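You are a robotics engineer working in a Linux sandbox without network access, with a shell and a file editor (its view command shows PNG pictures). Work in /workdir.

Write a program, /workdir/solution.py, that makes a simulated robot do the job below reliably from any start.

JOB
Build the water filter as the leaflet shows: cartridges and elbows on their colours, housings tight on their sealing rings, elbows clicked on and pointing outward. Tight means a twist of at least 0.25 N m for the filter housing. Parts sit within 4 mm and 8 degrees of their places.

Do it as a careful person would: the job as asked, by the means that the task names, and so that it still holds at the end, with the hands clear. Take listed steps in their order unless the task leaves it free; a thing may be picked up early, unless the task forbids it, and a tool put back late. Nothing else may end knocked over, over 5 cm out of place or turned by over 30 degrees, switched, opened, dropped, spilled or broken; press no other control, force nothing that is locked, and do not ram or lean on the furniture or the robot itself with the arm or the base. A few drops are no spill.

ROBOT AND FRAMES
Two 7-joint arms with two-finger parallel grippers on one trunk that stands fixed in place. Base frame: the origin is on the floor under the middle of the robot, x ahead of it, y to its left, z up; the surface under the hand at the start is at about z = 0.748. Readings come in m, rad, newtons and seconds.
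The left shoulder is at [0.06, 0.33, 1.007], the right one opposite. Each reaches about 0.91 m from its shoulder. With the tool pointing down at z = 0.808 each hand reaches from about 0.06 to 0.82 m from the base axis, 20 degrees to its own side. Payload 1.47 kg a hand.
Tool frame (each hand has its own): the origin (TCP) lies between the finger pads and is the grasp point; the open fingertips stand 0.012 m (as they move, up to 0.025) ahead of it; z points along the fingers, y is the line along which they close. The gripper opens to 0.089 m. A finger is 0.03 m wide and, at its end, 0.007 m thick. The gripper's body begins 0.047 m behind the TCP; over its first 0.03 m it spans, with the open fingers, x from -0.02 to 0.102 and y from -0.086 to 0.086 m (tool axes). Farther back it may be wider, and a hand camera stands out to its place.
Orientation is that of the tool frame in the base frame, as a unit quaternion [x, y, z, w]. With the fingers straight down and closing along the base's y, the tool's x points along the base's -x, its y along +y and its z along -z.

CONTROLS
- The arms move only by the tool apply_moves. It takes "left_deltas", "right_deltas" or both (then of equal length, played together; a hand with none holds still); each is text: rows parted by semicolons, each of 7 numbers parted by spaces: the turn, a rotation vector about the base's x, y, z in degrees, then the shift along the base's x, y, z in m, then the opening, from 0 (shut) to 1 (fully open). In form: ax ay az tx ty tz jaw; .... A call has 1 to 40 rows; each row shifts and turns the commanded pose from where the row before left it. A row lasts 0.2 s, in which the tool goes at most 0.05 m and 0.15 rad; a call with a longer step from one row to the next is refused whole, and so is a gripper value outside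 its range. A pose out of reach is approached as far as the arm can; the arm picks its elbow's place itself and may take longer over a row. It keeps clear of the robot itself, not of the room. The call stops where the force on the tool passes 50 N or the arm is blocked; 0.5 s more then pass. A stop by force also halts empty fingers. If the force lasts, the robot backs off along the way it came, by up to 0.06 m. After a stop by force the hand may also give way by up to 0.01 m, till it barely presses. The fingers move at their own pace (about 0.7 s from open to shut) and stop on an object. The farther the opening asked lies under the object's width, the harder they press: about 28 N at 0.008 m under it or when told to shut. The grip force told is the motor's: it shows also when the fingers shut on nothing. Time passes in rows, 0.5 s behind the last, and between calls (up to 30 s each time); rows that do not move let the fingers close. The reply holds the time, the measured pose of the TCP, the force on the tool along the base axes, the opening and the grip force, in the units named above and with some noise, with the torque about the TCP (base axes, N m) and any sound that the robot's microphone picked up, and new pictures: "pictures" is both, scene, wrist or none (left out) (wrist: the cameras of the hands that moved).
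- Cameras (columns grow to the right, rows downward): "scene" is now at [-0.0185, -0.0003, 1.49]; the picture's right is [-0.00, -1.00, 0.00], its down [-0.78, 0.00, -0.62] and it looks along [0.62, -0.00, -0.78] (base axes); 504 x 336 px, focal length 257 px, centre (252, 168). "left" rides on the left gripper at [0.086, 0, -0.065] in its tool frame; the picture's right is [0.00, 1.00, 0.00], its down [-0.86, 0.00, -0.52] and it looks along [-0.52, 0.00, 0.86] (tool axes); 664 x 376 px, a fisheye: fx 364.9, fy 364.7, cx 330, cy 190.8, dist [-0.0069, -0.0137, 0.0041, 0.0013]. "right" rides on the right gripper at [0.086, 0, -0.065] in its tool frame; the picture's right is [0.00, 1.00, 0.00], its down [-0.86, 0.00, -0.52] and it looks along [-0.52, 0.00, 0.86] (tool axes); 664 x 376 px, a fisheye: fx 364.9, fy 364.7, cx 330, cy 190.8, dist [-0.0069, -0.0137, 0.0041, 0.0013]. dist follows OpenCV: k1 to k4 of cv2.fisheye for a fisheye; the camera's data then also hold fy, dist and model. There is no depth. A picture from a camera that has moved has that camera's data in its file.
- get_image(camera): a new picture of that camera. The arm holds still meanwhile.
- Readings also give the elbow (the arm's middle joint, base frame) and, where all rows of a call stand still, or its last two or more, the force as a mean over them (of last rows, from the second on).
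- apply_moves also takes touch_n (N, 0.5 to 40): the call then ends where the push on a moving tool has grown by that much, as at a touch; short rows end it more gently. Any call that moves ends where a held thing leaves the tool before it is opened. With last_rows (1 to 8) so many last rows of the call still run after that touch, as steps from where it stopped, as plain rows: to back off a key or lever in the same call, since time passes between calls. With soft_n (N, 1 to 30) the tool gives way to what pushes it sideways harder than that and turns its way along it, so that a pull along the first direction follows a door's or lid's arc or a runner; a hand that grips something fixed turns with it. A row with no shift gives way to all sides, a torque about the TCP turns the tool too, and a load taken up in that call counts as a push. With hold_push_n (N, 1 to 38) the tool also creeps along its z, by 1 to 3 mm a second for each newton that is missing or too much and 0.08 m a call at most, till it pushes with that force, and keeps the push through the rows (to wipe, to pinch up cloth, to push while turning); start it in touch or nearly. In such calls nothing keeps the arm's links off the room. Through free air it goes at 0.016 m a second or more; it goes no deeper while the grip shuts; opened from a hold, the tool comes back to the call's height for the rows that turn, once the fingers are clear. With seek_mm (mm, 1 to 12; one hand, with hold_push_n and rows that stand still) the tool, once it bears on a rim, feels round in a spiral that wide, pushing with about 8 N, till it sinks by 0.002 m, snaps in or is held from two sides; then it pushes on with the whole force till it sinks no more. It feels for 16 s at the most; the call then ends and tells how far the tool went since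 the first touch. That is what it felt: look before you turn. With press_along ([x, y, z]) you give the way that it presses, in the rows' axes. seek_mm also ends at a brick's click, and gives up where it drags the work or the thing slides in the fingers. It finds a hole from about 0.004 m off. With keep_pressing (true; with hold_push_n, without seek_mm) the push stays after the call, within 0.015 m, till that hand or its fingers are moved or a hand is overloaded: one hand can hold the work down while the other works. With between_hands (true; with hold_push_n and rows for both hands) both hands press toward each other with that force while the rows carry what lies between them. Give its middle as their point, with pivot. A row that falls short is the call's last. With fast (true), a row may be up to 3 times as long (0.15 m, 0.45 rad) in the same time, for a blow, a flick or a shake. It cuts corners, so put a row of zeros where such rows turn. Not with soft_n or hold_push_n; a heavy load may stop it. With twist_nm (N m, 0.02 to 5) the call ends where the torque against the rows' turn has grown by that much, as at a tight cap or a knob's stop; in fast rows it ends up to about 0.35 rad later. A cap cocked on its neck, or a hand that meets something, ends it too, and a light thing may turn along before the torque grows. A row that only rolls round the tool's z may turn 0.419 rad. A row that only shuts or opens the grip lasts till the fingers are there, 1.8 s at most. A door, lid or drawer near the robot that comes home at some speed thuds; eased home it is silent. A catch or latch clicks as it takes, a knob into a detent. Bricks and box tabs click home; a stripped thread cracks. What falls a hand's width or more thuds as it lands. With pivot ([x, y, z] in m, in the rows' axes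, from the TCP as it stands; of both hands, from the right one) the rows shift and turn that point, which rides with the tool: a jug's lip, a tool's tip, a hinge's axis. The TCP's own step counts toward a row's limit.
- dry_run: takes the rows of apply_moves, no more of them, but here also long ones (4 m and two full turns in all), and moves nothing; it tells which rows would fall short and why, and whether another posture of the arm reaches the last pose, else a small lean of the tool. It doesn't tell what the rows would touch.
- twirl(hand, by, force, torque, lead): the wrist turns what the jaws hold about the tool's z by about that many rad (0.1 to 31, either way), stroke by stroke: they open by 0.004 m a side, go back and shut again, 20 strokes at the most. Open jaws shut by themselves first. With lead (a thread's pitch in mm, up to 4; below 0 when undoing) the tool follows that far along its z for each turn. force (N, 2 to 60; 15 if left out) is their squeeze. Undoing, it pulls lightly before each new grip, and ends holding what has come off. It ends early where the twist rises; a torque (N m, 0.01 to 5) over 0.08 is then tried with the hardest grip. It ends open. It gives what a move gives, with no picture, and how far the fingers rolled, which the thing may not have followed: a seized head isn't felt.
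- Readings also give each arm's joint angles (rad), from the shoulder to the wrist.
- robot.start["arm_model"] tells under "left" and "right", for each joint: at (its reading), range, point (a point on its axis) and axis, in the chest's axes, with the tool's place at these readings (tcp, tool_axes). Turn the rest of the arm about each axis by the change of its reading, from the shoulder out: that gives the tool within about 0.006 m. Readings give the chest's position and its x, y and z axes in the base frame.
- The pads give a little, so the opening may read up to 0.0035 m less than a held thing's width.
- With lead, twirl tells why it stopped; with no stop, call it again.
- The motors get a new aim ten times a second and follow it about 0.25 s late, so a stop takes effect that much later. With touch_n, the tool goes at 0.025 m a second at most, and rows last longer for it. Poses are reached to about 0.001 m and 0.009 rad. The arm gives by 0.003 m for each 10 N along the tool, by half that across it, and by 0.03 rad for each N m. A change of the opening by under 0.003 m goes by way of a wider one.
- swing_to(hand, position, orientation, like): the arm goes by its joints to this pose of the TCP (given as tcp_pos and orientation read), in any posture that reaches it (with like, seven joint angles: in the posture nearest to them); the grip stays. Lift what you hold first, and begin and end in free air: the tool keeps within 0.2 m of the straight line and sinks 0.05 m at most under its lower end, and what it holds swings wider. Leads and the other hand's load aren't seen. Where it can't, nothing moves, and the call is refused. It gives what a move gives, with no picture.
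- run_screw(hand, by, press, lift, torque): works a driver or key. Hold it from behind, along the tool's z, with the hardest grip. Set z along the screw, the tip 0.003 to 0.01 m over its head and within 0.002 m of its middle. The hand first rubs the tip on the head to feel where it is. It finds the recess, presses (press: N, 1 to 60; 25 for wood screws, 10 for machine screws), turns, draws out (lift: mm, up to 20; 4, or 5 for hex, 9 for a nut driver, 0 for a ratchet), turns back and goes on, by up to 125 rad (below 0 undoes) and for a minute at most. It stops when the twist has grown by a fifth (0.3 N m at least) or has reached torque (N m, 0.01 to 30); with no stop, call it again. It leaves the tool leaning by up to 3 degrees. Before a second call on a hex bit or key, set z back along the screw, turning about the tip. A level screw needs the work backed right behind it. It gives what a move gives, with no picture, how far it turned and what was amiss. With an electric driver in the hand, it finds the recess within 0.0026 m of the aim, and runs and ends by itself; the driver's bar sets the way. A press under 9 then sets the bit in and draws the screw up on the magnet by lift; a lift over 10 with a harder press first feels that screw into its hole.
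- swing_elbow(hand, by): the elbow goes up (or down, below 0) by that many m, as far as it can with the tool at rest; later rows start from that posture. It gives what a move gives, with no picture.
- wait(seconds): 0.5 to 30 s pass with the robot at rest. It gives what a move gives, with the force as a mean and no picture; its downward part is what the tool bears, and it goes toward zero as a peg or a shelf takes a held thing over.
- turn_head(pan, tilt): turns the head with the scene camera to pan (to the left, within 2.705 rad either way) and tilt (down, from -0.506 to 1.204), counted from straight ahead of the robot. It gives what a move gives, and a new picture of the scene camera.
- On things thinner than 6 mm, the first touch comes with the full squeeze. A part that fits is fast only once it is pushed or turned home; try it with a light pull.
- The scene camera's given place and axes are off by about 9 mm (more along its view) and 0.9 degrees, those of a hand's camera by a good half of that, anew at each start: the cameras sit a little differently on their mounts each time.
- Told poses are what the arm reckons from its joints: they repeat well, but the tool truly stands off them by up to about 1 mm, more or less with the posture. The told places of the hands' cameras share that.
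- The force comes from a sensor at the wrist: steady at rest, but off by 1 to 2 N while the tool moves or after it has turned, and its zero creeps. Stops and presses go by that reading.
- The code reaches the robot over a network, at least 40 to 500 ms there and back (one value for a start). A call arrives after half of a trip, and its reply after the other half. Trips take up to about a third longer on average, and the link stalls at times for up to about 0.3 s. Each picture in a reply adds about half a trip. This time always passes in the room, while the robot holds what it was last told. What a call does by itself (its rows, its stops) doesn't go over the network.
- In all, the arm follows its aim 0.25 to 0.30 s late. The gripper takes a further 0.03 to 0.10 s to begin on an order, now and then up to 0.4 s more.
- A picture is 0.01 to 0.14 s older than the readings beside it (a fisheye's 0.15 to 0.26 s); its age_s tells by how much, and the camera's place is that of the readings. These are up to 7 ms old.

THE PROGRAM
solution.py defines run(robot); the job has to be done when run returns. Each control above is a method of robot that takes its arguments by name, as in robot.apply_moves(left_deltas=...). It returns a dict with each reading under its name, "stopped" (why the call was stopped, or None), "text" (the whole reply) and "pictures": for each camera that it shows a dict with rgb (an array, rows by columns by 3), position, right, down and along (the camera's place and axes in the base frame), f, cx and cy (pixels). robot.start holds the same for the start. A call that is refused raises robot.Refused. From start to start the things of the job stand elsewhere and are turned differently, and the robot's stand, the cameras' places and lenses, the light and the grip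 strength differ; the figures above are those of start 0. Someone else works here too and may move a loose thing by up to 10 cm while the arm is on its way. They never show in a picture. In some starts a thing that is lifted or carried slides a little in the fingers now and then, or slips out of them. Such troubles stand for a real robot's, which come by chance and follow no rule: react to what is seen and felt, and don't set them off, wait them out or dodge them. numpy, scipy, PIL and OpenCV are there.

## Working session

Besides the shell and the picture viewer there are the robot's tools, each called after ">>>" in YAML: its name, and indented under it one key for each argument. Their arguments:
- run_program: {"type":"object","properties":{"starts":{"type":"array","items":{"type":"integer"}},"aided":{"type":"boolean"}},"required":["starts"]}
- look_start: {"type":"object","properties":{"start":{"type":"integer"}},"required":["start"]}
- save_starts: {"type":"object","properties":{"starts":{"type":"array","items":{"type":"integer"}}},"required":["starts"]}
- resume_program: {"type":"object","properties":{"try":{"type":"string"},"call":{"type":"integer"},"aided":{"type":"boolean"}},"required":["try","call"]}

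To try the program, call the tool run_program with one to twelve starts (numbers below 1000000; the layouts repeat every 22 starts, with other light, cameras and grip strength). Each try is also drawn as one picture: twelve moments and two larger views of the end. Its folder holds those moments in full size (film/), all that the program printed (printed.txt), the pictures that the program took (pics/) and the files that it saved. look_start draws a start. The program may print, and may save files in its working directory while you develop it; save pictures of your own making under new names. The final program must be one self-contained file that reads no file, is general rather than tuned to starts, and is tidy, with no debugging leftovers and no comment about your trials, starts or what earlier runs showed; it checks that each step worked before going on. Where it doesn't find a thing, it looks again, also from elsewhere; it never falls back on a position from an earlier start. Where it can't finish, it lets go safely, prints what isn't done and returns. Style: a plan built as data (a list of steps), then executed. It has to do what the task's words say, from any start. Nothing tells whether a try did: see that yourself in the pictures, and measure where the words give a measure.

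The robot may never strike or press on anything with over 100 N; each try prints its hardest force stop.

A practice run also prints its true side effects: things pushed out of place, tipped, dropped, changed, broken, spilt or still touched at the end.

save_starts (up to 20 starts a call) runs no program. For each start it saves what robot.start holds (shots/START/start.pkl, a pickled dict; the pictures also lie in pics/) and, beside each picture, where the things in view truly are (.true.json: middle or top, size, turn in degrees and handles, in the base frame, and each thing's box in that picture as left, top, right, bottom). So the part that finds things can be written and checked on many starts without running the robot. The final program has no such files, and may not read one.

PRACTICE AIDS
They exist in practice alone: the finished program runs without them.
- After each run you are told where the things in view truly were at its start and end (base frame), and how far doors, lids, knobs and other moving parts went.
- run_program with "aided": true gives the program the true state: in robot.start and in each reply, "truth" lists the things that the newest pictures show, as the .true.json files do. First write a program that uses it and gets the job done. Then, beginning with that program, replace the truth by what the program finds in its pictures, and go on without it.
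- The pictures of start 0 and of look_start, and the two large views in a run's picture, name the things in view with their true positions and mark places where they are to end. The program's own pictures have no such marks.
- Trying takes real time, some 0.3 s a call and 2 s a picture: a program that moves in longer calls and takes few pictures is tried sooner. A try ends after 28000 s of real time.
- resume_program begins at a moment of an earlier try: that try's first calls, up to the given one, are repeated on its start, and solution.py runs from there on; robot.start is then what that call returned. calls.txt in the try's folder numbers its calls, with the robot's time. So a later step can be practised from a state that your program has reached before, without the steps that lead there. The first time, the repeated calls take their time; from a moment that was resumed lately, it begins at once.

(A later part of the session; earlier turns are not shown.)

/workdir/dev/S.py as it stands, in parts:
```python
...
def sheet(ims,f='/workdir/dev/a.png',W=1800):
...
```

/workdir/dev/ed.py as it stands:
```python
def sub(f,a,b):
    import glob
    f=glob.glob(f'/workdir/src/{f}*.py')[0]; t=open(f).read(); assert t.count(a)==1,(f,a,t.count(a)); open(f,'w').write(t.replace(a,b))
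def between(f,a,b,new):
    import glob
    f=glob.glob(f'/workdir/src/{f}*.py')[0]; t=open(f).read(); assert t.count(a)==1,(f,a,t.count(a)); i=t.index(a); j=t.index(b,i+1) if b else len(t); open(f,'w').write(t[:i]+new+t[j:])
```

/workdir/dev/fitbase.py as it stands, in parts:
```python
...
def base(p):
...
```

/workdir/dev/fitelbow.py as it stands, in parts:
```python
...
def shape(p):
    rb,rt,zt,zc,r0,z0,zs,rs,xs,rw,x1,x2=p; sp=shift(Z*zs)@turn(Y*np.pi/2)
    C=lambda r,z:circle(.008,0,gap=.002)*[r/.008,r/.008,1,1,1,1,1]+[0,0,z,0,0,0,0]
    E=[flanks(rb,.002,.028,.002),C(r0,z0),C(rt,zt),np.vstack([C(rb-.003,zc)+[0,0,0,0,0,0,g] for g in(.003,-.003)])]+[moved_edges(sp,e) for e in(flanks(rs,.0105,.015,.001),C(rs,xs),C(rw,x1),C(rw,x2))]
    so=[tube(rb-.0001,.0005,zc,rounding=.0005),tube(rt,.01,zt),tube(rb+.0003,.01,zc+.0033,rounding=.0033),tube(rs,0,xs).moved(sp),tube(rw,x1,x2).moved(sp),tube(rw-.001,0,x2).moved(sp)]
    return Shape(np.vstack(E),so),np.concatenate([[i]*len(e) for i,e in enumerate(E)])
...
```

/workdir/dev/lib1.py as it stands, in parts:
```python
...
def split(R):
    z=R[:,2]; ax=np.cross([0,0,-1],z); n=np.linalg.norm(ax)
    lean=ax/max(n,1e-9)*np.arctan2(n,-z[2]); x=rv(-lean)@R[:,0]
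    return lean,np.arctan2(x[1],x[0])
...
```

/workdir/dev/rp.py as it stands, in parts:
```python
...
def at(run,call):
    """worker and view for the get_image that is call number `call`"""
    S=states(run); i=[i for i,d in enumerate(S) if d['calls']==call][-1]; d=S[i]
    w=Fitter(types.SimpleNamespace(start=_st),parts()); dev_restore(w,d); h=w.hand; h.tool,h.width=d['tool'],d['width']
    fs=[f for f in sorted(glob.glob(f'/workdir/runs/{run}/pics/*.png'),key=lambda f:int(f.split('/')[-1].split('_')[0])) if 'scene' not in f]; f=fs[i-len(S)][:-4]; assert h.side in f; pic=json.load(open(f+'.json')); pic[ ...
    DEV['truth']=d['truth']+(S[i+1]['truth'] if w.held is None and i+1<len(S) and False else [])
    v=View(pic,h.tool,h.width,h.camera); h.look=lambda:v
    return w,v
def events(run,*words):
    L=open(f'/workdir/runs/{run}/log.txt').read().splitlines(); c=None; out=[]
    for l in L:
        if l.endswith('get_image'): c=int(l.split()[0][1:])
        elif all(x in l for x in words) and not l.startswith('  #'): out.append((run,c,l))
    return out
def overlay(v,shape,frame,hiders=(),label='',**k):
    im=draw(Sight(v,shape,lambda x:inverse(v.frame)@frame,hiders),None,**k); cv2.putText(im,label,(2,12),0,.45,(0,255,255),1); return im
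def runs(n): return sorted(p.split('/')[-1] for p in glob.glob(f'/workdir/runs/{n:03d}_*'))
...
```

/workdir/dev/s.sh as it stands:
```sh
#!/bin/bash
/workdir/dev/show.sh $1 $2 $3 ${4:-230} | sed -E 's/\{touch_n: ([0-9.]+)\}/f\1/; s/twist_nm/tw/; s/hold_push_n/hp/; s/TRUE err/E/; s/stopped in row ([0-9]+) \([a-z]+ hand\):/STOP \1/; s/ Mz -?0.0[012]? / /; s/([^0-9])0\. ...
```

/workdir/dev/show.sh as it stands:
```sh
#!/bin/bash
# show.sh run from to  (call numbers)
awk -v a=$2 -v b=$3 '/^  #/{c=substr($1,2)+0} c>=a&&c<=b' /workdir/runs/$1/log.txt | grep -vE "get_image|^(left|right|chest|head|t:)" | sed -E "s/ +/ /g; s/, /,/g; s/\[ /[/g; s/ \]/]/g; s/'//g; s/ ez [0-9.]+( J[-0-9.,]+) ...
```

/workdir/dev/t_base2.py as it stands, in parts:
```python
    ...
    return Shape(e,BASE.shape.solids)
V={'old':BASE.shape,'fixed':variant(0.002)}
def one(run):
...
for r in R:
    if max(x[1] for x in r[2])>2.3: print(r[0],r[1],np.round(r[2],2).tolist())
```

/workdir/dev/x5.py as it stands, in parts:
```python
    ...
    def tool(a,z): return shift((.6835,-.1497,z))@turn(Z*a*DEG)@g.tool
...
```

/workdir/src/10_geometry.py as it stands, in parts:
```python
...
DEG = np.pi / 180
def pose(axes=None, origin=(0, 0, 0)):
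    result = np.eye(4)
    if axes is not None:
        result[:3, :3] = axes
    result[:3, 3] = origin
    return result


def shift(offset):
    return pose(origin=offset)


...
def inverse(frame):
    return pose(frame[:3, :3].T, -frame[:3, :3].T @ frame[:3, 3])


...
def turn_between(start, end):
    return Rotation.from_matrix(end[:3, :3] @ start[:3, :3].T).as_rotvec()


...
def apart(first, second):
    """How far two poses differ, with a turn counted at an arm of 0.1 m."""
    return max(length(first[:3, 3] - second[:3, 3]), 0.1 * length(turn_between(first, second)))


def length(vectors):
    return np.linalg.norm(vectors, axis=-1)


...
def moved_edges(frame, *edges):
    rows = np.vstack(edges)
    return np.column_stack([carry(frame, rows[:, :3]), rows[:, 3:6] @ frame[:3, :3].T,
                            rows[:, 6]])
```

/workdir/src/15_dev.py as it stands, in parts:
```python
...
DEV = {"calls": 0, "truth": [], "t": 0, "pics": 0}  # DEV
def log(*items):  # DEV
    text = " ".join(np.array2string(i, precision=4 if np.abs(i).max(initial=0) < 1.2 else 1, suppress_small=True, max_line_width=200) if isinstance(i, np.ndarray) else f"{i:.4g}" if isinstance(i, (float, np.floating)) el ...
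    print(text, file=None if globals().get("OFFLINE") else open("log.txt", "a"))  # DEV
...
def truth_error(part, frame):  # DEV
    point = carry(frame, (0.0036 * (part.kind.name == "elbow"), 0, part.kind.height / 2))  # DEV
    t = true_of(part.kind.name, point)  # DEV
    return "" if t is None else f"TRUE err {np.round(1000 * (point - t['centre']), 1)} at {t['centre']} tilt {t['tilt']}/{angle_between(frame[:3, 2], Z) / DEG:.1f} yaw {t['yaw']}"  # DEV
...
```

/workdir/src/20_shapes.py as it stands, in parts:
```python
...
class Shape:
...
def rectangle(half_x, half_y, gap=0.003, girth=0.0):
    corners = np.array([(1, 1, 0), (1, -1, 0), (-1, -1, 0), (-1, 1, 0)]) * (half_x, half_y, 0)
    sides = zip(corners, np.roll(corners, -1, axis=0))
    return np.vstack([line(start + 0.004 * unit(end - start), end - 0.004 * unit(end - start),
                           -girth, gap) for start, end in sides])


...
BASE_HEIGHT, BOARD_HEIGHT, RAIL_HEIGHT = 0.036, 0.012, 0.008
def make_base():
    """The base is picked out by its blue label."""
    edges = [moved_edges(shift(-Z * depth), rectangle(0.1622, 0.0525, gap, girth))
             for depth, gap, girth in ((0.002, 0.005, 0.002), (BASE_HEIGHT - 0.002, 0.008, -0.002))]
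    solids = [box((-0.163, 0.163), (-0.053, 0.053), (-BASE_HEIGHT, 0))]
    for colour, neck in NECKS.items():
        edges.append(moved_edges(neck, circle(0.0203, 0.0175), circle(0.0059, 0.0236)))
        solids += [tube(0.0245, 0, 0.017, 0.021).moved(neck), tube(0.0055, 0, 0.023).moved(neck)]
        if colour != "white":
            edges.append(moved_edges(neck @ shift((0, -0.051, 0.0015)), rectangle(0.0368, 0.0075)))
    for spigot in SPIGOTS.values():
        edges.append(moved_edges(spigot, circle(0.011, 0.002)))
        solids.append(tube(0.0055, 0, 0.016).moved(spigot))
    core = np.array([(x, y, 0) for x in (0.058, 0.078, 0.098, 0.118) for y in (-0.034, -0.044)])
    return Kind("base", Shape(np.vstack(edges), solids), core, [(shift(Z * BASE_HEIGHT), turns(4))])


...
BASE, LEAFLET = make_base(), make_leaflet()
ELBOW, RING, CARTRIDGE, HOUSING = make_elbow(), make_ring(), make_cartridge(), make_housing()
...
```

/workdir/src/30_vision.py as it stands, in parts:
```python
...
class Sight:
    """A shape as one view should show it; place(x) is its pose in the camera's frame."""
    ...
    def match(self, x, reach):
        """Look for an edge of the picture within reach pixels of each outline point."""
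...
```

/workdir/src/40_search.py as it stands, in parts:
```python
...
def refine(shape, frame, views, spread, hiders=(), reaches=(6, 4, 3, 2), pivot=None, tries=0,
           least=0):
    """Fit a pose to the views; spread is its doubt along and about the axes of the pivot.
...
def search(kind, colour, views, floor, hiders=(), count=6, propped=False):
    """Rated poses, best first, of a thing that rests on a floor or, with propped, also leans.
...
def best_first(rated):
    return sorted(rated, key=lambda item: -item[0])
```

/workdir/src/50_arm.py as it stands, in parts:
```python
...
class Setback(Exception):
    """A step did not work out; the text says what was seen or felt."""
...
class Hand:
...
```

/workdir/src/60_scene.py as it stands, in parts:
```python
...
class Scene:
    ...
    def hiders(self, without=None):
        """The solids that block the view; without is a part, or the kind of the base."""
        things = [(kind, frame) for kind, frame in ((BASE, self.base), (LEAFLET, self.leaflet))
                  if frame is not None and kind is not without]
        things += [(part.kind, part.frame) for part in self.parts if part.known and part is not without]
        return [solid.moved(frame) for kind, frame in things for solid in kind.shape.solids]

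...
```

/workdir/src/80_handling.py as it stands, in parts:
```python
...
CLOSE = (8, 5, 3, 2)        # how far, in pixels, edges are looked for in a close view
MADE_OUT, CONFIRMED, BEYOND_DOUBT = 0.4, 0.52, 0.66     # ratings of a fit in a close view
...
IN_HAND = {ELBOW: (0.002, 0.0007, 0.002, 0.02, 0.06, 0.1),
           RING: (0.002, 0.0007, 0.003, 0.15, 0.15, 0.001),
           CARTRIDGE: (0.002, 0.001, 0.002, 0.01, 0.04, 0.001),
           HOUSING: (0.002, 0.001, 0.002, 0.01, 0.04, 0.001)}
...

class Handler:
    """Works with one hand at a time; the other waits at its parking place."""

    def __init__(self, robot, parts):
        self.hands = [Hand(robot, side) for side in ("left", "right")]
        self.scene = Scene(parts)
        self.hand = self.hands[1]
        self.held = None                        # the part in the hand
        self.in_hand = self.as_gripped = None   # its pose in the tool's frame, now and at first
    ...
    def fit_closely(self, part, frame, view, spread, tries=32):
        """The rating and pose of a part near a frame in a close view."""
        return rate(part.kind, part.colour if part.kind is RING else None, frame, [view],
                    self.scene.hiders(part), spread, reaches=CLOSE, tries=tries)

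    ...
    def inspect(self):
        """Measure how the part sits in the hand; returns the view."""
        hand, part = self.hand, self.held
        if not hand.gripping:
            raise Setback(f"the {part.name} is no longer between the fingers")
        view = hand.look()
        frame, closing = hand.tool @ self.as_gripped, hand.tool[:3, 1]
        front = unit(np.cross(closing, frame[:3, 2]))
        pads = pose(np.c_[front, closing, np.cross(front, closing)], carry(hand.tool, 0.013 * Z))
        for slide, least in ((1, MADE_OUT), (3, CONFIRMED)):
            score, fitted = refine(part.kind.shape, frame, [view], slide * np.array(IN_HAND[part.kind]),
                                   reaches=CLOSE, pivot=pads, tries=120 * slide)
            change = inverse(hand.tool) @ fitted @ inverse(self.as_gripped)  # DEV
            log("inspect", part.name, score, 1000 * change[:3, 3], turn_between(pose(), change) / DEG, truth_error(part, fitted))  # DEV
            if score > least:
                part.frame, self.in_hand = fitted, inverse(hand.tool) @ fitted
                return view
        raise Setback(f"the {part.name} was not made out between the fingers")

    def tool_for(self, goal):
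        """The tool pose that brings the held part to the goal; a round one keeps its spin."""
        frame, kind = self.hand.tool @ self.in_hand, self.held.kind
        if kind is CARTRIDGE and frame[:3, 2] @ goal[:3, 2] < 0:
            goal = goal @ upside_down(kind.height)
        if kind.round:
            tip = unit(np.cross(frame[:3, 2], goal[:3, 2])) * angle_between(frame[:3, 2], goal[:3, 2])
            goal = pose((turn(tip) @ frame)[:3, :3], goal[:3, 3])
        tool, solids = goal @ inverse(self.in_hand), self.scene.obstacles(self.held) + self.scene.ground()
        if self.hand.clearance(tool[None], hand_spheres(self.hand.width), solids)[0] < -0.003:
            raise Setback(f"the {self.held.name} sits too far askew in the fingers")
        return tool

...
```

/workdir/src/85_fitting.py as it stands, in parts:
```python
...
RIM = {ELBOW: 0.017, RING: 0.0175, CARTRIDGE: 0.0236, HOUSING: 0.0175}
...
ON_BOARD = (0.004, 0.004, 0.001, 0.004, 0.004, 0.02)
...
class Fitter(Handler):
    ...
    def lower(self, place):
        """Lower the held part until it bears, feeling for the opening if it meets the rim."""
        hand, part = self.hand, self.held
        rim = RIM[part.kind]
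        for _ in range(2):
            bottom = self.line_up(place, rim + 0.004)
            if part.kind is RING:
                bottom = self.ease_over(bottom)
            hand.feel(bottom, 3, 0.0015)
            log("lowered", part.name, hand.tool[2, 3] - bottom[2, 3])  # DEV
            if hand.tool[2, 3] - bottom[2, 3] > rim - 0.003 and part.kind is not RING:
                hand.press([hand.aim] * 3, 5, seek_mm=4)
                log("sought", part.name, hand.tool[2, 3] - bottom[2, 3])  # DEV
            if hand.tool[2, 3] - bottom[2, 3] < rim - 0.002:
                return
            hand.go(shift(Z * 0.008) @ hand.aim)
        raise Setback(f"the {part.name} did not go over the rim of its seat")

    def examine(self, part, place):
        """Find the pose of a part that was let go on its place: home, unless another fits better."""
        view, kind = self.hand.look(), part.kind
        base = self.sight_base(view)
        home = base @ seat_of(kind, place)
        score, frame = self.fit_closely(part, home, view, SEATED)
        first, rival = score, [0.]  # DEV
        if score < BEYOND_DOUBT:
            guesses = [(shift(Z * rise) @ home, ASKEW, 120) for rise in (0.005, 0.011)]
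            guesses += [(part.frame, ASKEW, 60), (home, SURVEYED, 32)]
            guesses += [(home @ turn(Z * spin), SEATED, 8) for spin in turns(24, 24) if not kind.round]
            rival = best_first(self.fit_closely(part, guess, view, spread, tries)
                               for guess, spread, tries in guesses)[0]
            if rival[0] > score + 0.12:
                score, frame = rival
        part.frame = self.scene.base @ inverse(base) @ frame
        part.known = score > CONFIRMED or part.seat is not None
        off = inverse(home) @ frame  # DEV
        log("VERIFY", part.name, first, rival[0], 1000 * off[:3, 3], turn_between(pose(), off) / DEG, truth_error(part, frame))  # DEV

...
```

View /workdir/dev/a.png

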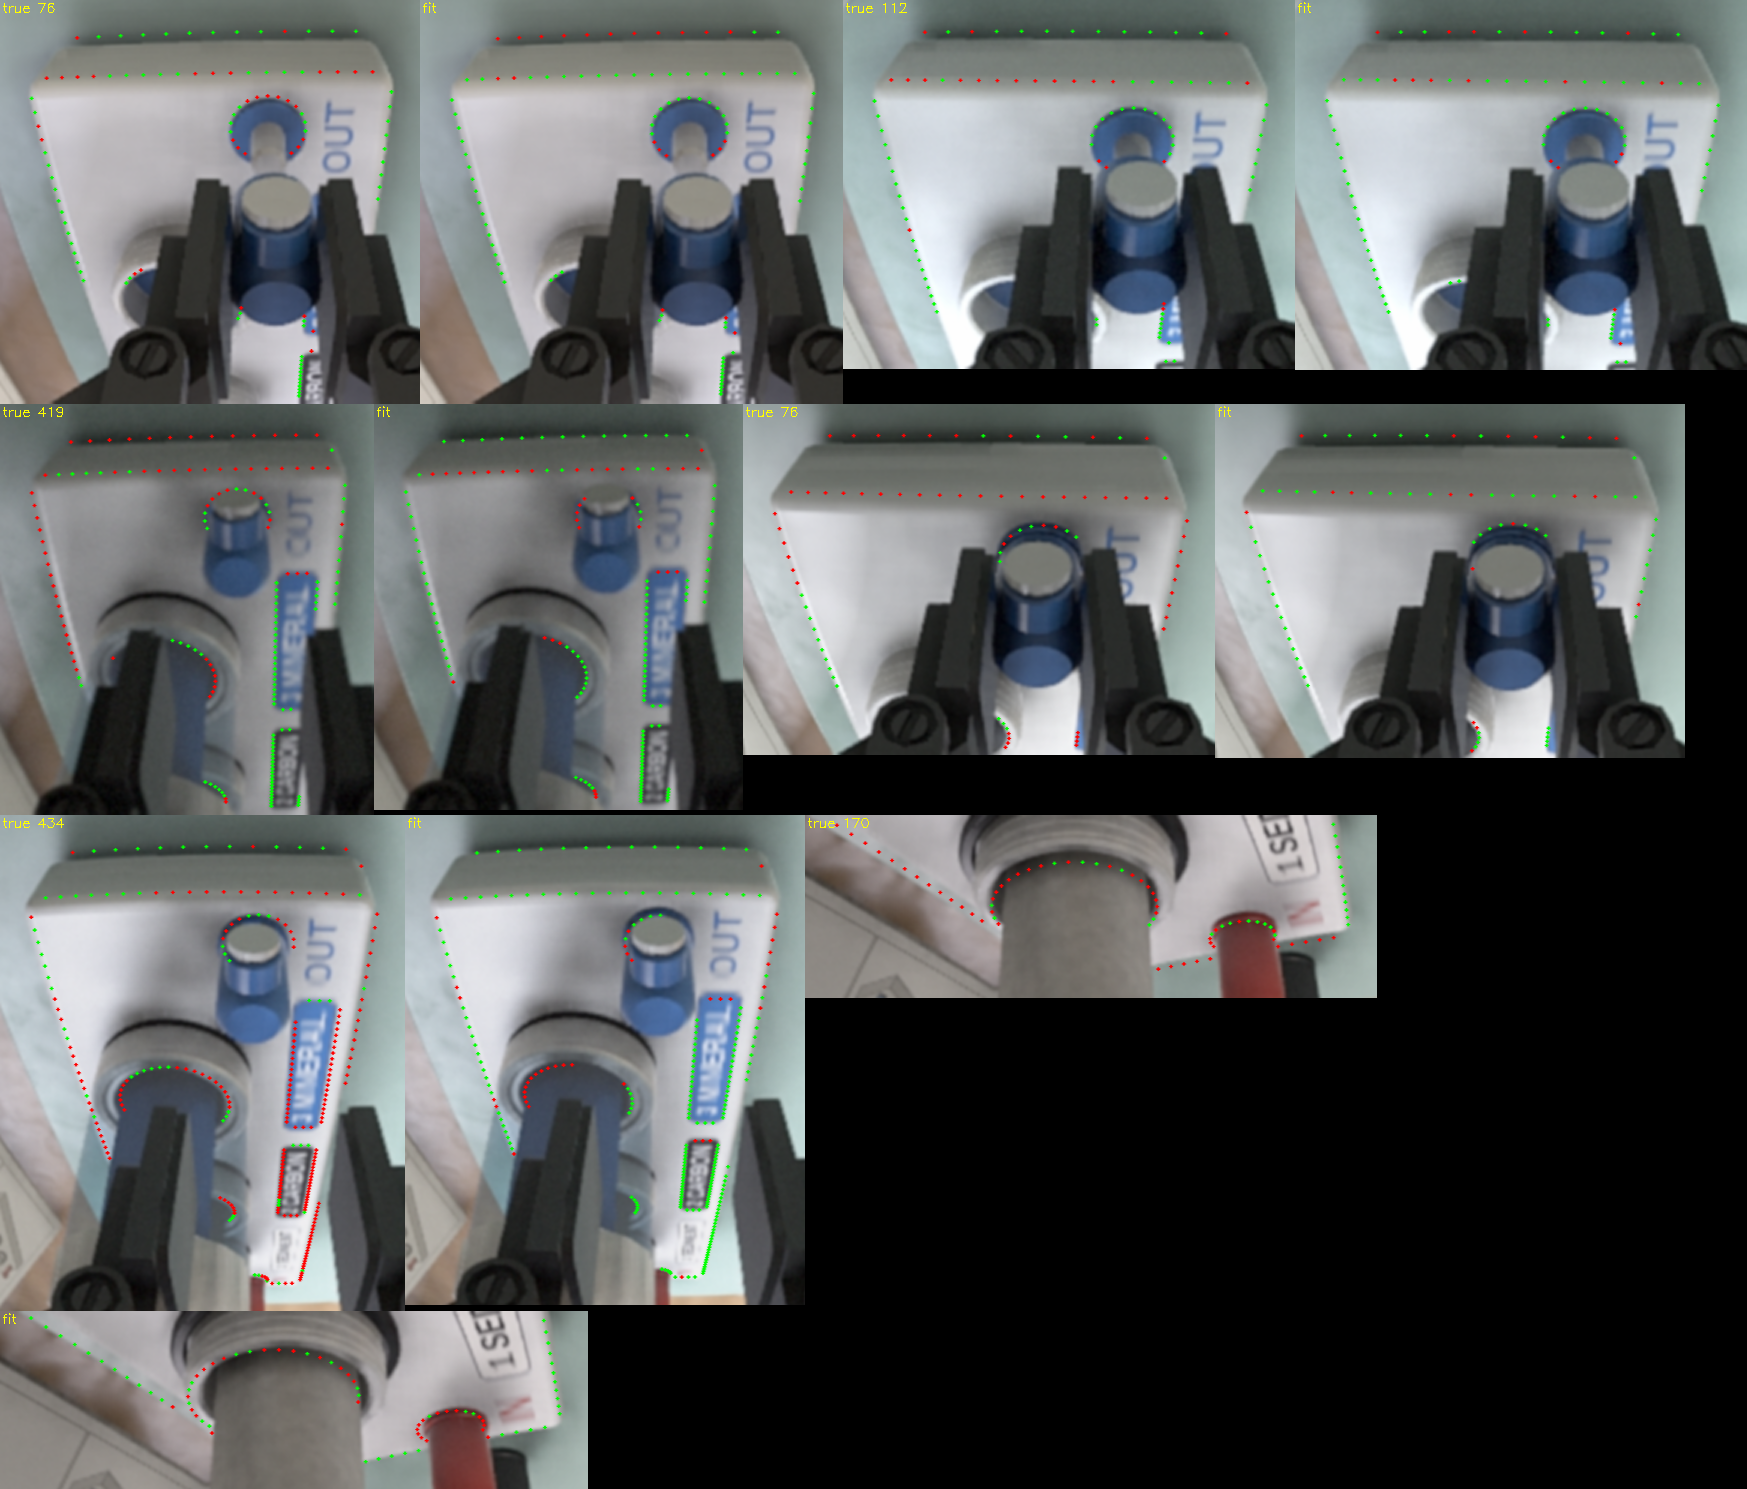

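```bash
cd /workdir/dev; export OMP_NUM_THREADS=1 OPENBLAS_NUM_THREADS=1; cat > t_base3.py <<'E'
from rp import *
import re,multiprocessing as mp
E=BASE.shape.edges; low=E[:,2]<-0.03
DZ=np.arange(0,0.0101,0.001)
def one(run):
    out=[]
    for _,c,l in events(run,'sight base','TRUE')[::2]:
        m=re.search(r'\] \[([^\]]*)\] (\S+)$',l); t=np.array([float(x) for x in m.group(1).split(',')])+Z*.006
        w,v=at(run,c); sc=w.scene
        if w.held: w.held.frame=w.hand.tool@w.in_hand
        s,f=refine(BASE.shape,shift((t-sc.base[:3,3])*(1,1,0))@sc.base,[v],ON_BOARD,sc.hiders(BASE),(4,3,2))
        if length((f[:3,3]-t)[:2])>.0012: continue
        row=[]
        for dz in DZ:
            e=E[low].copy(); e[:,6]=-.002; e[:,2]+=dz
            S=Sight(v,Shape(e,BASE.shape.solids),lambda x:inverse(v.frame)@f,sc.hiders(BASE)); S.match(None,4)
            row.append(((S.weights*np.exp(-S.offsets**2)).sum(),len(S.weights)))
        out.append(row)
    return out
with mp.Pool(2) as p: R=np.array(sum(p.map(one,runs(31)+runs(34),1),[]))
S=R.sum(0); print(np.c_[DZ*1000,100*S[:,0]/S[:,1],S[:,1]])
E
time python t_base3.py
```

```text
[[   0.    45.8 6973. ]
 [   1.    47.2 6992. ]
 [   2.    48.1 7002. ]
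 [   3.    48.5 7013. ]
 [   4.    49.5 7048. ]
 [   5.    52.3 7075. ]
 [   6.    56.3 7103. ]
 [   7.    54.4 7111. ]
 [   8.    43.2 7142. ]
 [   9.    34.6 7171. ]
 [  10.    30.1 7244. ]]
real	0m39.112s
user	0m38.141s
sys	0m0.996s
```

```bash
cd /workdir/dev; export OMP_NUM_THREADS=1 OPENBLAS_NUM_THREADS=1; sed -i "s/'fixed':variant(0.002)/'fixed':variant(0.002,0.0062)/; s/if max(x\[1\] for x in r\[2\])>2.3/if r[2][1][1]>2.6/" t_base2.py; time python t_base2.py | head -60
```

```text
Still running in the background as job /tmp/bash_jobs.1000/60a5492ea555 (pid 9718).
```

```bash
cat /tmp/bash_jobs.1000/60a5492ea555/stdout
```

```text
905
old [0.76, 1.59, 3.49, 6.04] 63 score [0.51, 0.6, 0.71, 0.82] z [-1.75, -0.0, 2.52]
fixed [0.7, 1.36, 3.1, 4.31] 31 score [0.5, 0.6, 0.7, 0.81] z [-1.64, 0.05, 2.31]
031_start37 32 [[0.78, 2.63, -0.28], [0.72, 2.71, -0.31]]
031_start38 229 [[0.88, 2.47, -1.45], [0.76, 2.61, -1.25]]
031_start38 249 [[0.88, 3.04, -0.7], [0.87, 3.24, -0.25]]
031_start38 252 [[0.85, 2.9, -1.17], [0.74, 3.11, -0.69]]
031_start38 259 [[0.79, 3.33, -1.3], [0.67, 3.21, -1.02]]
031_start38 297 [[0.84, 2.96, -1.13], [0.73, 2.99, -0.95]]
031_start38 329 [[0.79, 3.28, -1.12], [0.81, 3.41, -0.95]]
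031_start38 367 [[0.9, 3.06, -0.94], [0.9, 3.15, -0.66]]
031_start38 369 [[0.87, 3.5, -2.2], [0.85, 3.34, -2.21]]
031_start43 263 [[0.73, 3.19, 1.85], [0.71, 3.18, 1.6]]
034_start49 30 [[0.78, 3.1, -1.04], [0.69, 3.1, -1.04]]
034_start52 76 [[0.66, 5.68, -1.06], [0.61, 4.17, -1.08]]
034_start52 163 [[0.6, 3.18, -0.91], [0.6, 3.08, -0.94]]
034_start52 170 [[0.55, 4.26, 0.48], [0.51, 4.31, 0.51]]
034_start53 227 [[0.72, 4.04, 3.53], [0.6, 3.05, -0.36]]
034_start56 207 [[0.79, 2.62, 0.99], [0.72, 3.05, 1.22]]
```

```bash
cd /workdir/dev; export OMP_NUM_THREADS=1 OPENBLAS_NUM_THREADS=1; cp -r ../src ../src_bak6; cat ed.py; cat t_survey.py; python - <<'E'
from ed import *
sub('20','''    edges = [moved_edges(shift(-Z * depth), rectangle(0.1622, 0.0525, gap, girth))
             for depth, gap, girth in ((0.002, 0.005, 0.002), (BASE_HEIGHT - 0.002, 0.008, -0.002))]
''','''    edges = [moved_edges(shift(-Z * depth), rectangle(0.1622, 0.0525, gap, girth=0.002))
             for depth, gap in ((0.002, 0.005), (0.0278, 0.008))]
''')
sub('85','''            rival = best_first(self.fit_closely(part, guess, view, spread, tries)
                               for guess, spread, tries in guesses)[0]
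            if rival[0] > score + 0.12:
                score, frame = rival
''','''            rivals = [self.fit_closely(part, guess, view, spread, tries)
                      for guess, spread, tries in guesses]
            rival = best_first(rivals)[0]  # DEV
            highest = base[2, 3] + RIM[ELBOW] if kind is ELBOW else np.inf  # an elbow has held a pull
            rivals = [(rating, fit) for rating, fit in rivals
                      if rating > score + 0.12 and fit[2, 3] < highest]
            score, frame = best_first([(score, frame), *rivals])[0]
''')
E
cd ..; dev/s.sh 034_start53 231 240 190; dev/s.sh 034_start55 26 33 190;  dev/s.sh 034_start57 152 160 220
```

```text
def sub(f,a,b):
    import glob
    f=glob.glob(f'/workdir/src/{f}*.py')[0]; t=open(f).read(); assert t.count(a)==1,(f,a,t.count(a)); open(f,'w').write(t.replace(a,b))
def between(f,a,b,new):
    import glob
    f=glob.glob(f'/workdir/src/{f}*.py')[0]; t=open(f).read(); assert t.count(a)==1,(f,a,t.count(a)); i=t.index(a); j=t.index(b,i+1) if b else len(t); open(f,'w').write(t[:i]+new+t[j:])
"""replay the first survey of runs"""
from rp import *
import S,multiprocessing as mp
def one(run):
    out=[]; S.log=lambda *a:out.append(a)
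    S_=states(run)[:10]; views=[at(run,d['calls'])[1] for d in S_]; sc=Scene(list_parts()); t0=time.time()
    if not all(d['hand']==i//5 for i,d in enumerate(S_)): return run+' other survey'
    T=list({(t['name'],tuple(np.round(t['centre'],2))):t for d in S_ for t in d['truth']}.values()); DEV['truth']=T
    try:
        for k in 0,1:
            own=views[5*k:5*k+5]; cam=Camera()
            if k==0: fit_fingers(cam,own[:4]); sc.find_base(own[:4])
            sc.move_base(calibrate(cam,own,sc.base))
        sc.find_fixtures(views); sc.find_parts(views)
    except Setback as e: return f'{run} {e}'
    s=f'{run[1:3]}/{run[9:]} {time.time()-t0:.0f}s leaflet {rate(LEAFLET,"paper",sc.leaflet,views,sc.hiders(LEAFLET))[0]:.2f} '+' '.join(f'{a[2][0]}{a[3]*100:.0f}' for a in out if a[0]=='found')
    if T:
      s+=f' lerr {length(sc.leaflet[:2,3]-true_of("leaflet",0)["centre"][:2])*1000:.0f} base {1000*(sc.base[:2,3]-true_of("base",0)["centre"][:2])}'
      for p in sc.parts:
        t=p.known and true_of(p.name.replace(' c',' filter c'),p.middle)
        tilt=p.known and angle_between(p.frame[:3,2],Z)/DEG
        if not t or length(p.middle-t['centre'])>.008 or abs(tilt-t['tilt'])>20: s+=f' BAD {p.name} {t and (t["centre"],t["tilt"],p.middle.round(3).tolist(),tilt)}'
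    return s
if __name__=='__main__':
    for s in mp.Pool(2).imap(one,[r for n in sys.argv[1:] for r in (runs(int(n)) if n.isdigit() else [n])]): print(s)
 #231 l n7 p [.6829,.2317,.9465] F [.3,-.1,-.2] w .0693 0 T[.688,.233,.86] 6/74
stroke -.846 left 0 180
 #232 l n25 p [.6846,.2317,.9366] F [-.5,.1,.6] w .0693 0 T[.688,.233,.86] 6/74
sight base .737 [-2.2 -1.4 -.1] [-.171 -.032 -.033] E [.3 1.7 -.1] [.67,.14,.79] -90.0
 #234 l n12 f5 p [.6844,.2307,.9159] F [.8,-.4,.1] w .0693 0 TOUCH 7 T[.682,.228,.858] 0/78
 #235 l n6 p [.6833,.2311,.9608] F [.5,.1,-.7] w .0693 .1 T[.682,.228,.858] 0/78
SETBACK the housing did not let the fingers get round it
stroke -.883 left 0 160
 #236 l n10 p [.6813,.2298,.9365] F [.2,.1,-.7] w .0693 .2 T[.682,.228,.858] 0/78
sight base .698 [.521 -1.176 .220] [-.101 .031 .116] E [.9 .6 .2] [.67,.14,.79] -90.0
 #238 l n12 f5 p [.6824,.2291,.8915] F [.4,-.2,.1] w .0693 .1 T[.682,.228,.858] 0/78
 #239 l n2 p [.6824,.2291,.8916] F [.7,-.1,.7] w .0693 0 T[.682,.228,.858] 0/78
 #240 l n2 p [.6827,.2289,.8919] F [.4,-.2,.2] w .0588 27.3 T[.682,.228,.858] 0/78
 #26 r n2 p [.7541,-.3209,.8241] F [1.7,.6,.2] Mz .11 w .0381 .1 T[.754,-.309,.757] 90/9
confirm red elbow .686 [.5 -1.8 -.2] [-.4 2. .6] E [.3 -1.2 1.7] at [.754,-.309,.757] tilt 90/89.9 yaw 9.0
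 #28 r n11 f5 p [.7547,-.3229,.7846] F [-.4,-.3,.8] Mz -.03 w .0381 .1 {OOR: row 9 (row 9: the arm is stretched; short
 #29 r n7 p [.7434,-.3223,.8337] F [-.1,-.1,-.4] w .0381 0 T[.754,-.309,.757] 90/9
 #30 r n3 p [.7435,-.3234,.8295] F [.1,-.3,.0] w .0381 .1 T[.754,-.309,.757] 90/9
SETBACK the red elbow did not let the fingers get round it
 #31 r n22 p [.6647,-.3919,.9887] F [1.9,.5,-.3] Mz -.03 w .0884 0 T[.754,-.309,.757] 90/9
 #33 r n11 p [.6645,-.2512,.9877] F [1.5,.3,-.3] w .0884 0 T[.754,-.309,.757] 90/9
 #152 l n11 f5 p [.494,.3088,.8182] F [.3,.2,.3] w .0452 0 T[.496,.307,.788] 0/43
 #153 l n2 p [.494,.3088,.8183] F [.3,.2,.0] w .0345 27.5 T[.496,.307,.788] 0/43
 #154 l n20 p [.7282,.0414,.904] F [.4,-.1,-.2] w .0348 27.5 T[.731,.04,.845] 1/64
inspect black cartridge .471 [-1.1 .5 -2.] [.3 1.8 .1] E [-1.2 .1 31.1] at [.731,.04,.845] tilt 1/1.9 yaw 64.0
sight base .808 [1.053 .486 .100] [-.165 .095 -.410] E [0. .1 .1] [.72,.04,.79] -90.0
line up [2.9 -.5 -12.4]
 #156 l n5 p [.7312,.0405,.8953] F [-.6,.5,3.9] Mz -.03 w .0348 27.8 T[.733,.04,.836] 0/64
 #157 l n3 p [.7314,.0406,.8953] F [-1.1,.1,7.5] Mz -.03 w .0348 27.8 T[.733,.04,.836] 0/64
SETBACK the left arm fell short of a pose
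 #158 l n24 p [.4128,.2066,.8449] F [-2.6,1.6,18.2] w .0348 27.8 T[.414,.207,.788] 0/135
 #159 l n3 p [.4125,.2067,.8411] F [.6,1.8,18.4] w .0345 27.9 T[.414,.207,.788] 0/135
 #160 l n33 f2.5 p [.4121,.2066,.8263] F [-.5,.3,1.6] w .0345 27.9 TOUCH 12 T[.413,.207,.788] 0/135
```

```bash
cd /workdir/dev; export OMP_NUM_THREADS=1 OPENBLAS_NUM_THREADS=1; grep -h "^inspect" ../runs/03[14]_*/log.txt | python -c "
import sys,re,numpy as np
R={}
for l in sys.stdin:
    m=re.match(r'inspect (?:\w+ )?(elbow|ring|cartridge|housing) (\S+) \[([^\]]*)\].*TRUE err \[([^\]]*)\]',l)
    if m:
        e=np.array(m[4].split(),float); R.setdefault(m[1],[]).append((float(m[2]),np.linalg.norm(e),np.linalg.norm(np.array(m[3].split(),float))))
        if np.linalg.norm(e)>5: print(l[:170].strip())
for k,v in R.items(): v=np.array(v); print(k,len(v),np.quantile(v[:,0],[0,.02,.1,.5]).round(2),np.quantile(v[:,1],[.5,.9,.99]).round(1))
"; cat > q1.py <<'E'
from rp import *
w,v=at('034_start57',155); p=w.held; f=w.hand.tool@w.in_hand; ims=[]
for dz in (0,.01,.02,.03):
    s,g=refine(p.kind.shape,shift(-Z*dz)@f,[v],np.array(IN_HAND[p.kind])*(1,1,2,1,1,1),reaches=CLOSE,tries=60); print(dz,s,1000*(g-f)[:3,3]); ims.append(overlay(v,p.kind.shape,g,sc=1.5,pad=50,label=f'{s:.2f}'))
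sheet(ims)
E
python q1.py; python t_survey.py 34 | cut -c1-200
```

```text
inspect blue cartridge 0.8633 [-3.4  0.5 -2.3] [-0.0159 -0.4123  0.0157] TRUE err [-1.   0.2  5.9] at [0.684, -0.062, 0.873] tilt 180/179.3 yaw 152.0
inspect blue cartridge 0.8573 [-3.3  0.5 -2.4] [-0.0123 -0.3808  0.0121] TRUE err [0.  0.4 5.3] at [0.683, -0.063, 0.858] tilt 179/179.7 yaw 152.0
inspect red elbow 0.4903 [ 3.6 -0.1  2. ] [-1.7 -5.8  0.8] TRUE err [ 0.7  4.9 13.3] at [0.653, 0.168, 0.816] tilt 3/12.7 yaw -89.0
inspect black cartridge 0.4711 [-1.1  0.5 -2. ] [0.3 1.8 0.1] TRUE err [-1.2  0.1 31.1] at [0.731, 0.04, 0.845] tilt 1/1.9 yaw 64.0
elbow 161 [0.49 0.55 0.65 0.74] [1.2 2.3 3.7]
ring 134 [0.71 0.71 0.72 0.78] [1.7 2.5 4.2]
cartridge 135 [0.47 0.69 0.72 0.8 ] [1.1 2.  5.8]
housing 160 [0.47 0.49 0.53 0.6 ] [1.  1.8 2.8]
0 0.47103771297347485 [ 0.3 -0.3  2.3]
0.01 0.7071244973513912 [  1.3  -0.7 -28.9]
0.02 0.7136243297007958 [  1.3  -0.7 -29. ]
0.03 0.7145898203694699 [  1.2  -0.6 -29.2]
34/46 28s leaflet 0.93 h75 h72 h68 c78 c93 c78 e76 e59 r90 r90 r90 lerr 2 base [-0.2  0.5]
34/47 26s leaflet 0.87 h76 h75 h68 c93 c87 c86 e69 e65 r92 r92 r87 lerr 3 base [-0.4  0. ]
34/48 32s leaflet 0.68 h75 h73 h63 c90 c78 c68 e71 e55 r93 r93 r80 lerr 4 base [0.  0.6]
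34/49 30s leaflet 0.81 h73 h68 h68 c79 c87 c77 e62 e55 r89 r88 r85 lerr 2 base [0.  0.3]
34/50 29s leaflet 0.83 h75 h72 h67 c87 c81 c73 e67 e60 r83 r80 r78 lerr 2 base [-0.6  0.5]
34/51 28s leaflet 0.85 h75 h72 h69 c81 c83 c81 e59 e66 r89 r85 r85 lerr 3 base [ 0.4 -0.5]
34/52 27s leaflet 0.84 h80 h73 h69 c86 c90 c82 e65 e69 r91 r89 r88 lerr 2 base [-0.1 -0.1]
34/53 26s leaflet 0.90 h76 h76 h66 c87 c93 c82 e73 e69 r93 r88 r87 lerr 3 base [0.4 0.3]
34/54 59s leaflet 0.93 h79 h75 h73 c93 c90 e53 e62 r93 r92 r91 lerr 2 base [-0.1  0.8] BAD white cartridge False
34/55 29s leaflet 0.92 h78 h73 h72 c90 c80 c75 e62 e58 r92 r92 r91 lerr 3 base [ 0.1 -0.1]
34/56 28s leaflet 0.89 h76 h74 h71 c63 c83 c69 e63 e57 r87 r87 r83 lerr 2 base [-0.7 -0.1]
34/57 23s leaflet 0.89 h75 h74 h63 c81 c87 c78 e66 e69 r85 r84 r80 lerr 3 base [-0.3 -0.1]
```

View /workdir/dev/a.png

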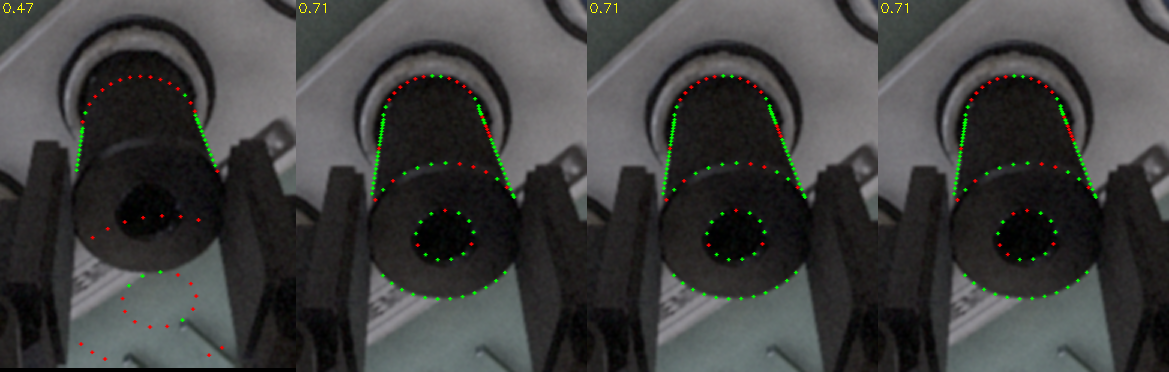

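```bash
cd /workdir/dev; export OMP_NUM_THREADS=1 OPENBLAS_NUM_THREADS=1; python - <<'E'
from ed import *
between('80','''        for slide, least in ((1, MADE_OUT), (3, CONFIRMED)):''','''    def tool_for(''','''
        def fit(sag, slide):
            return refine(kind.shape, shift(-Z * sag) @ frame, [view], slide * np.array(IN_HAND[kind]),
                          reaches=CLOSE, pivot=pads, tries=120)

        score, fitted = fit(0, 1)
        first = score  # DEV
        if score < BEYOND_DOUBT:    # it may have slid in the fingers
            score, fitted = unless_beaten((score, fitted), [fit(0, 3), fit(kind.height / 4, 3)])
        change = inverse(hand.tool) @ fitted @ inverse(self.as_gripped)  # DEV
        log("inspect", part.name, score, 1000 * change[:3, 3], turn_between(pose(), change) / DEG, truth_error(part, fitted), "first", first)  # DEV
        if score < (MADE_OUT if apart(fitted, frame) < 0.01 else CONFIRMED):
            raise Setback(f"the {part.name} was not made out between the fingers")
        part.frame, self.in_hand = fitted, inverse(hand.tool) @ fitted
        return view

''')
sub('80','''        hand, part = self.hand, self.held
        if not hand.gripping:
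            raise Setback(f"the {part.name} is no''','''        hand, part, kind = self.hand, self.held, self.held.kind
        if not hand.gripping:
            raise Setback(f"the {part.name} is no''')
sub('80','''        if score < (MADE_OUT if apart(fitted, frame) < 0.01 else CONFIRMED):
''','''        if score < MADE_OUT:
''')
sub('80','''class Handler:''','''def unless_beaten(expected, rivals):
    """The expected rating and pose, unless a rival fits well and clearly better."""
    least = max(expected[0] + 0.12, CONFIRMED)
    return best_first([expected] + [rival for rival in rivals if rival[0] > least])[0]


class Handler:''')
sub('85','''            highest = base[2, 3] + RIM[ELBOW] if kind is ELBOW else np.inf  # an elbow has held a pull
            rivals = [(rating, fit) for rating, fit in rivals
                      if rating > score + 0.12 and fit[2, 3] < highest]
            score, frame = best_first([(score, frame), *rivals])[0]
''','''            if kind is ELBOW:       # it has held a pull, so it is not above its spigot
                rivals = [rival for rival in rivals if rival[1][2, 3] < base[2, 3] + RIM[ELBOW]]
            score, frame = unless_beaten((score, frame), rivals)
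''')
E
cat > t_slide.py <<'E'
from rp import *
import S,re,multiprocessing as mp
def one(run):
    out=[]; L=[]; S.log=lambda *a:L.append(a)
    ev=events(run,'inspect','TRUE')
    for k,(_,c,l) in enumerate(ev):
        s0=float(re.search(r' (0\.\d+) \[',l)[1]); kind=re.search('elbow|ring|cartridge|housing',l)[0]
        for up in (0,0.015,0.028):
            if up==0 and s0>.66 or up and (k%6 or kind in('ring','elbow')): continue
            w,v=at(run,c); w.as_gripped=inverse(w.hand.tool)@shift(Z*up)@w.hand.tool@w.in_hand
            S.Hand.gripping=True; w.hand.__dict__['gripping']=True
            t0=time.process_time()
            try: w.inspect(); ok=1
            except Setback: ok=0
            e=np.array(re.search(r'err \[([^\]]*)\]',L[-1][5])[1].split(),float)
            out.append((kind,up,run,c,L[-1][-1],L[-1][2],length(e),ok,time.process_time()-t0))
    return out
with mp.Pool(2) as p: R=sum(p.map(one,runs(34),1),[])
for key in sorted({r[:2] for r in R}):
    A=np.array([r[4:] for r in R if r[:2]==key]); print(key,len(A),'first',np.quantile(A[:,0],[.1,.5,.9]).round(2).tolist(),'beaten',(A[:,0]!=A[:,1]).sum(),'wrong',((A[:,2]>5)&(A[:,3]>0)).sum(),'refused',(A[:,3]==0).sum(),'t',A[:,4].mean().round(1))
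for r in R:
    if r[6]>5 and r[7] or r[1]==0 and r[4]!=r[5]: print(r[:4],np.round(r[4:],2).tolist())
E
time python t_slide.py
```

```text
('cartridge', 0) 1 first [0.47, 0.47, 0.47] beaten 1 wrong 0 refused 0 t 3.6
('cartridge', 0.015) 12 first [0.56, 0.6, 0.78] beaten 7 wrong 5 refused 0 t 2.6
('cartridge', 0.028) 12 first [0.46, 0.54, 0.61] beaten 11 wrong 2 refused 0 t 3.0
('elbow', 0) 10 first [0.53, 0.6, 0.63] beaten 1 wrong 0 refused 0 t 4.8
('housing', 0) 67 first [0.53, 0.58, 0.64] beaten 0 wrong 0 refused 0 t 6.9
('housing', 0.015) 14 first [0.26, 0.53, 0.64] beaten 4 wrong 2 refused 0 t 5.8
('housing', 0.028) 14 first [0.25, 0.31, 0.4] beaten 13 wrong 1 refused 0 t 6.3
('cartridge', 0.015, '034_start46', 169) [0.53, 0.87, 5.51, 1.0, 2.74]
('cartridge', 0.028, '034_start46', 169) [0.31, 0.86, 5.41, 1.0, 2.59]
('housing', 0.015, '034_start47', 280) [0.52, 0.52, 13.67, 1.0, 4.77]
('housing', 0.028, '034_start47', 280) [0.46, 0.46, 27.27, 1.0, 4.47]
('elbow', 0, '034_start49', 61) [0.49, 0.65, 0.93, 1.0, 4.28]
('cartridge', 0.015, '034_start49', 190) [0.6, 0.6, 13.77, 1.0, 3.23]
('cartridge', 0.028, '034_start49', 190) [0.62, 0.62, 26.81, 1.0, 3.1]
('cartridge', 0.015, '034_start51', 130) [0.63, 0.63, 13.11, 1.0, 2.95]
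('cartridge', 0.015, '034_start53', 131) [0.69, 0.69, 8.81, 1.0, 1.07]
('housing', 0.015, '034_start53', 170) [0.46, 0.46, 13.12, 1.0, 6.11]
('cartridge', 0.015, '034_start55', 194) [0.56, 0.82, 5.17, 1.0, 3.1]
('cartridge', 0, '034_start57', 155) [0.47, 0.74, 0.54, 1.0, 3.6]
real	6m48.290s
user	12m34.395s
sys	0m0.371s
```

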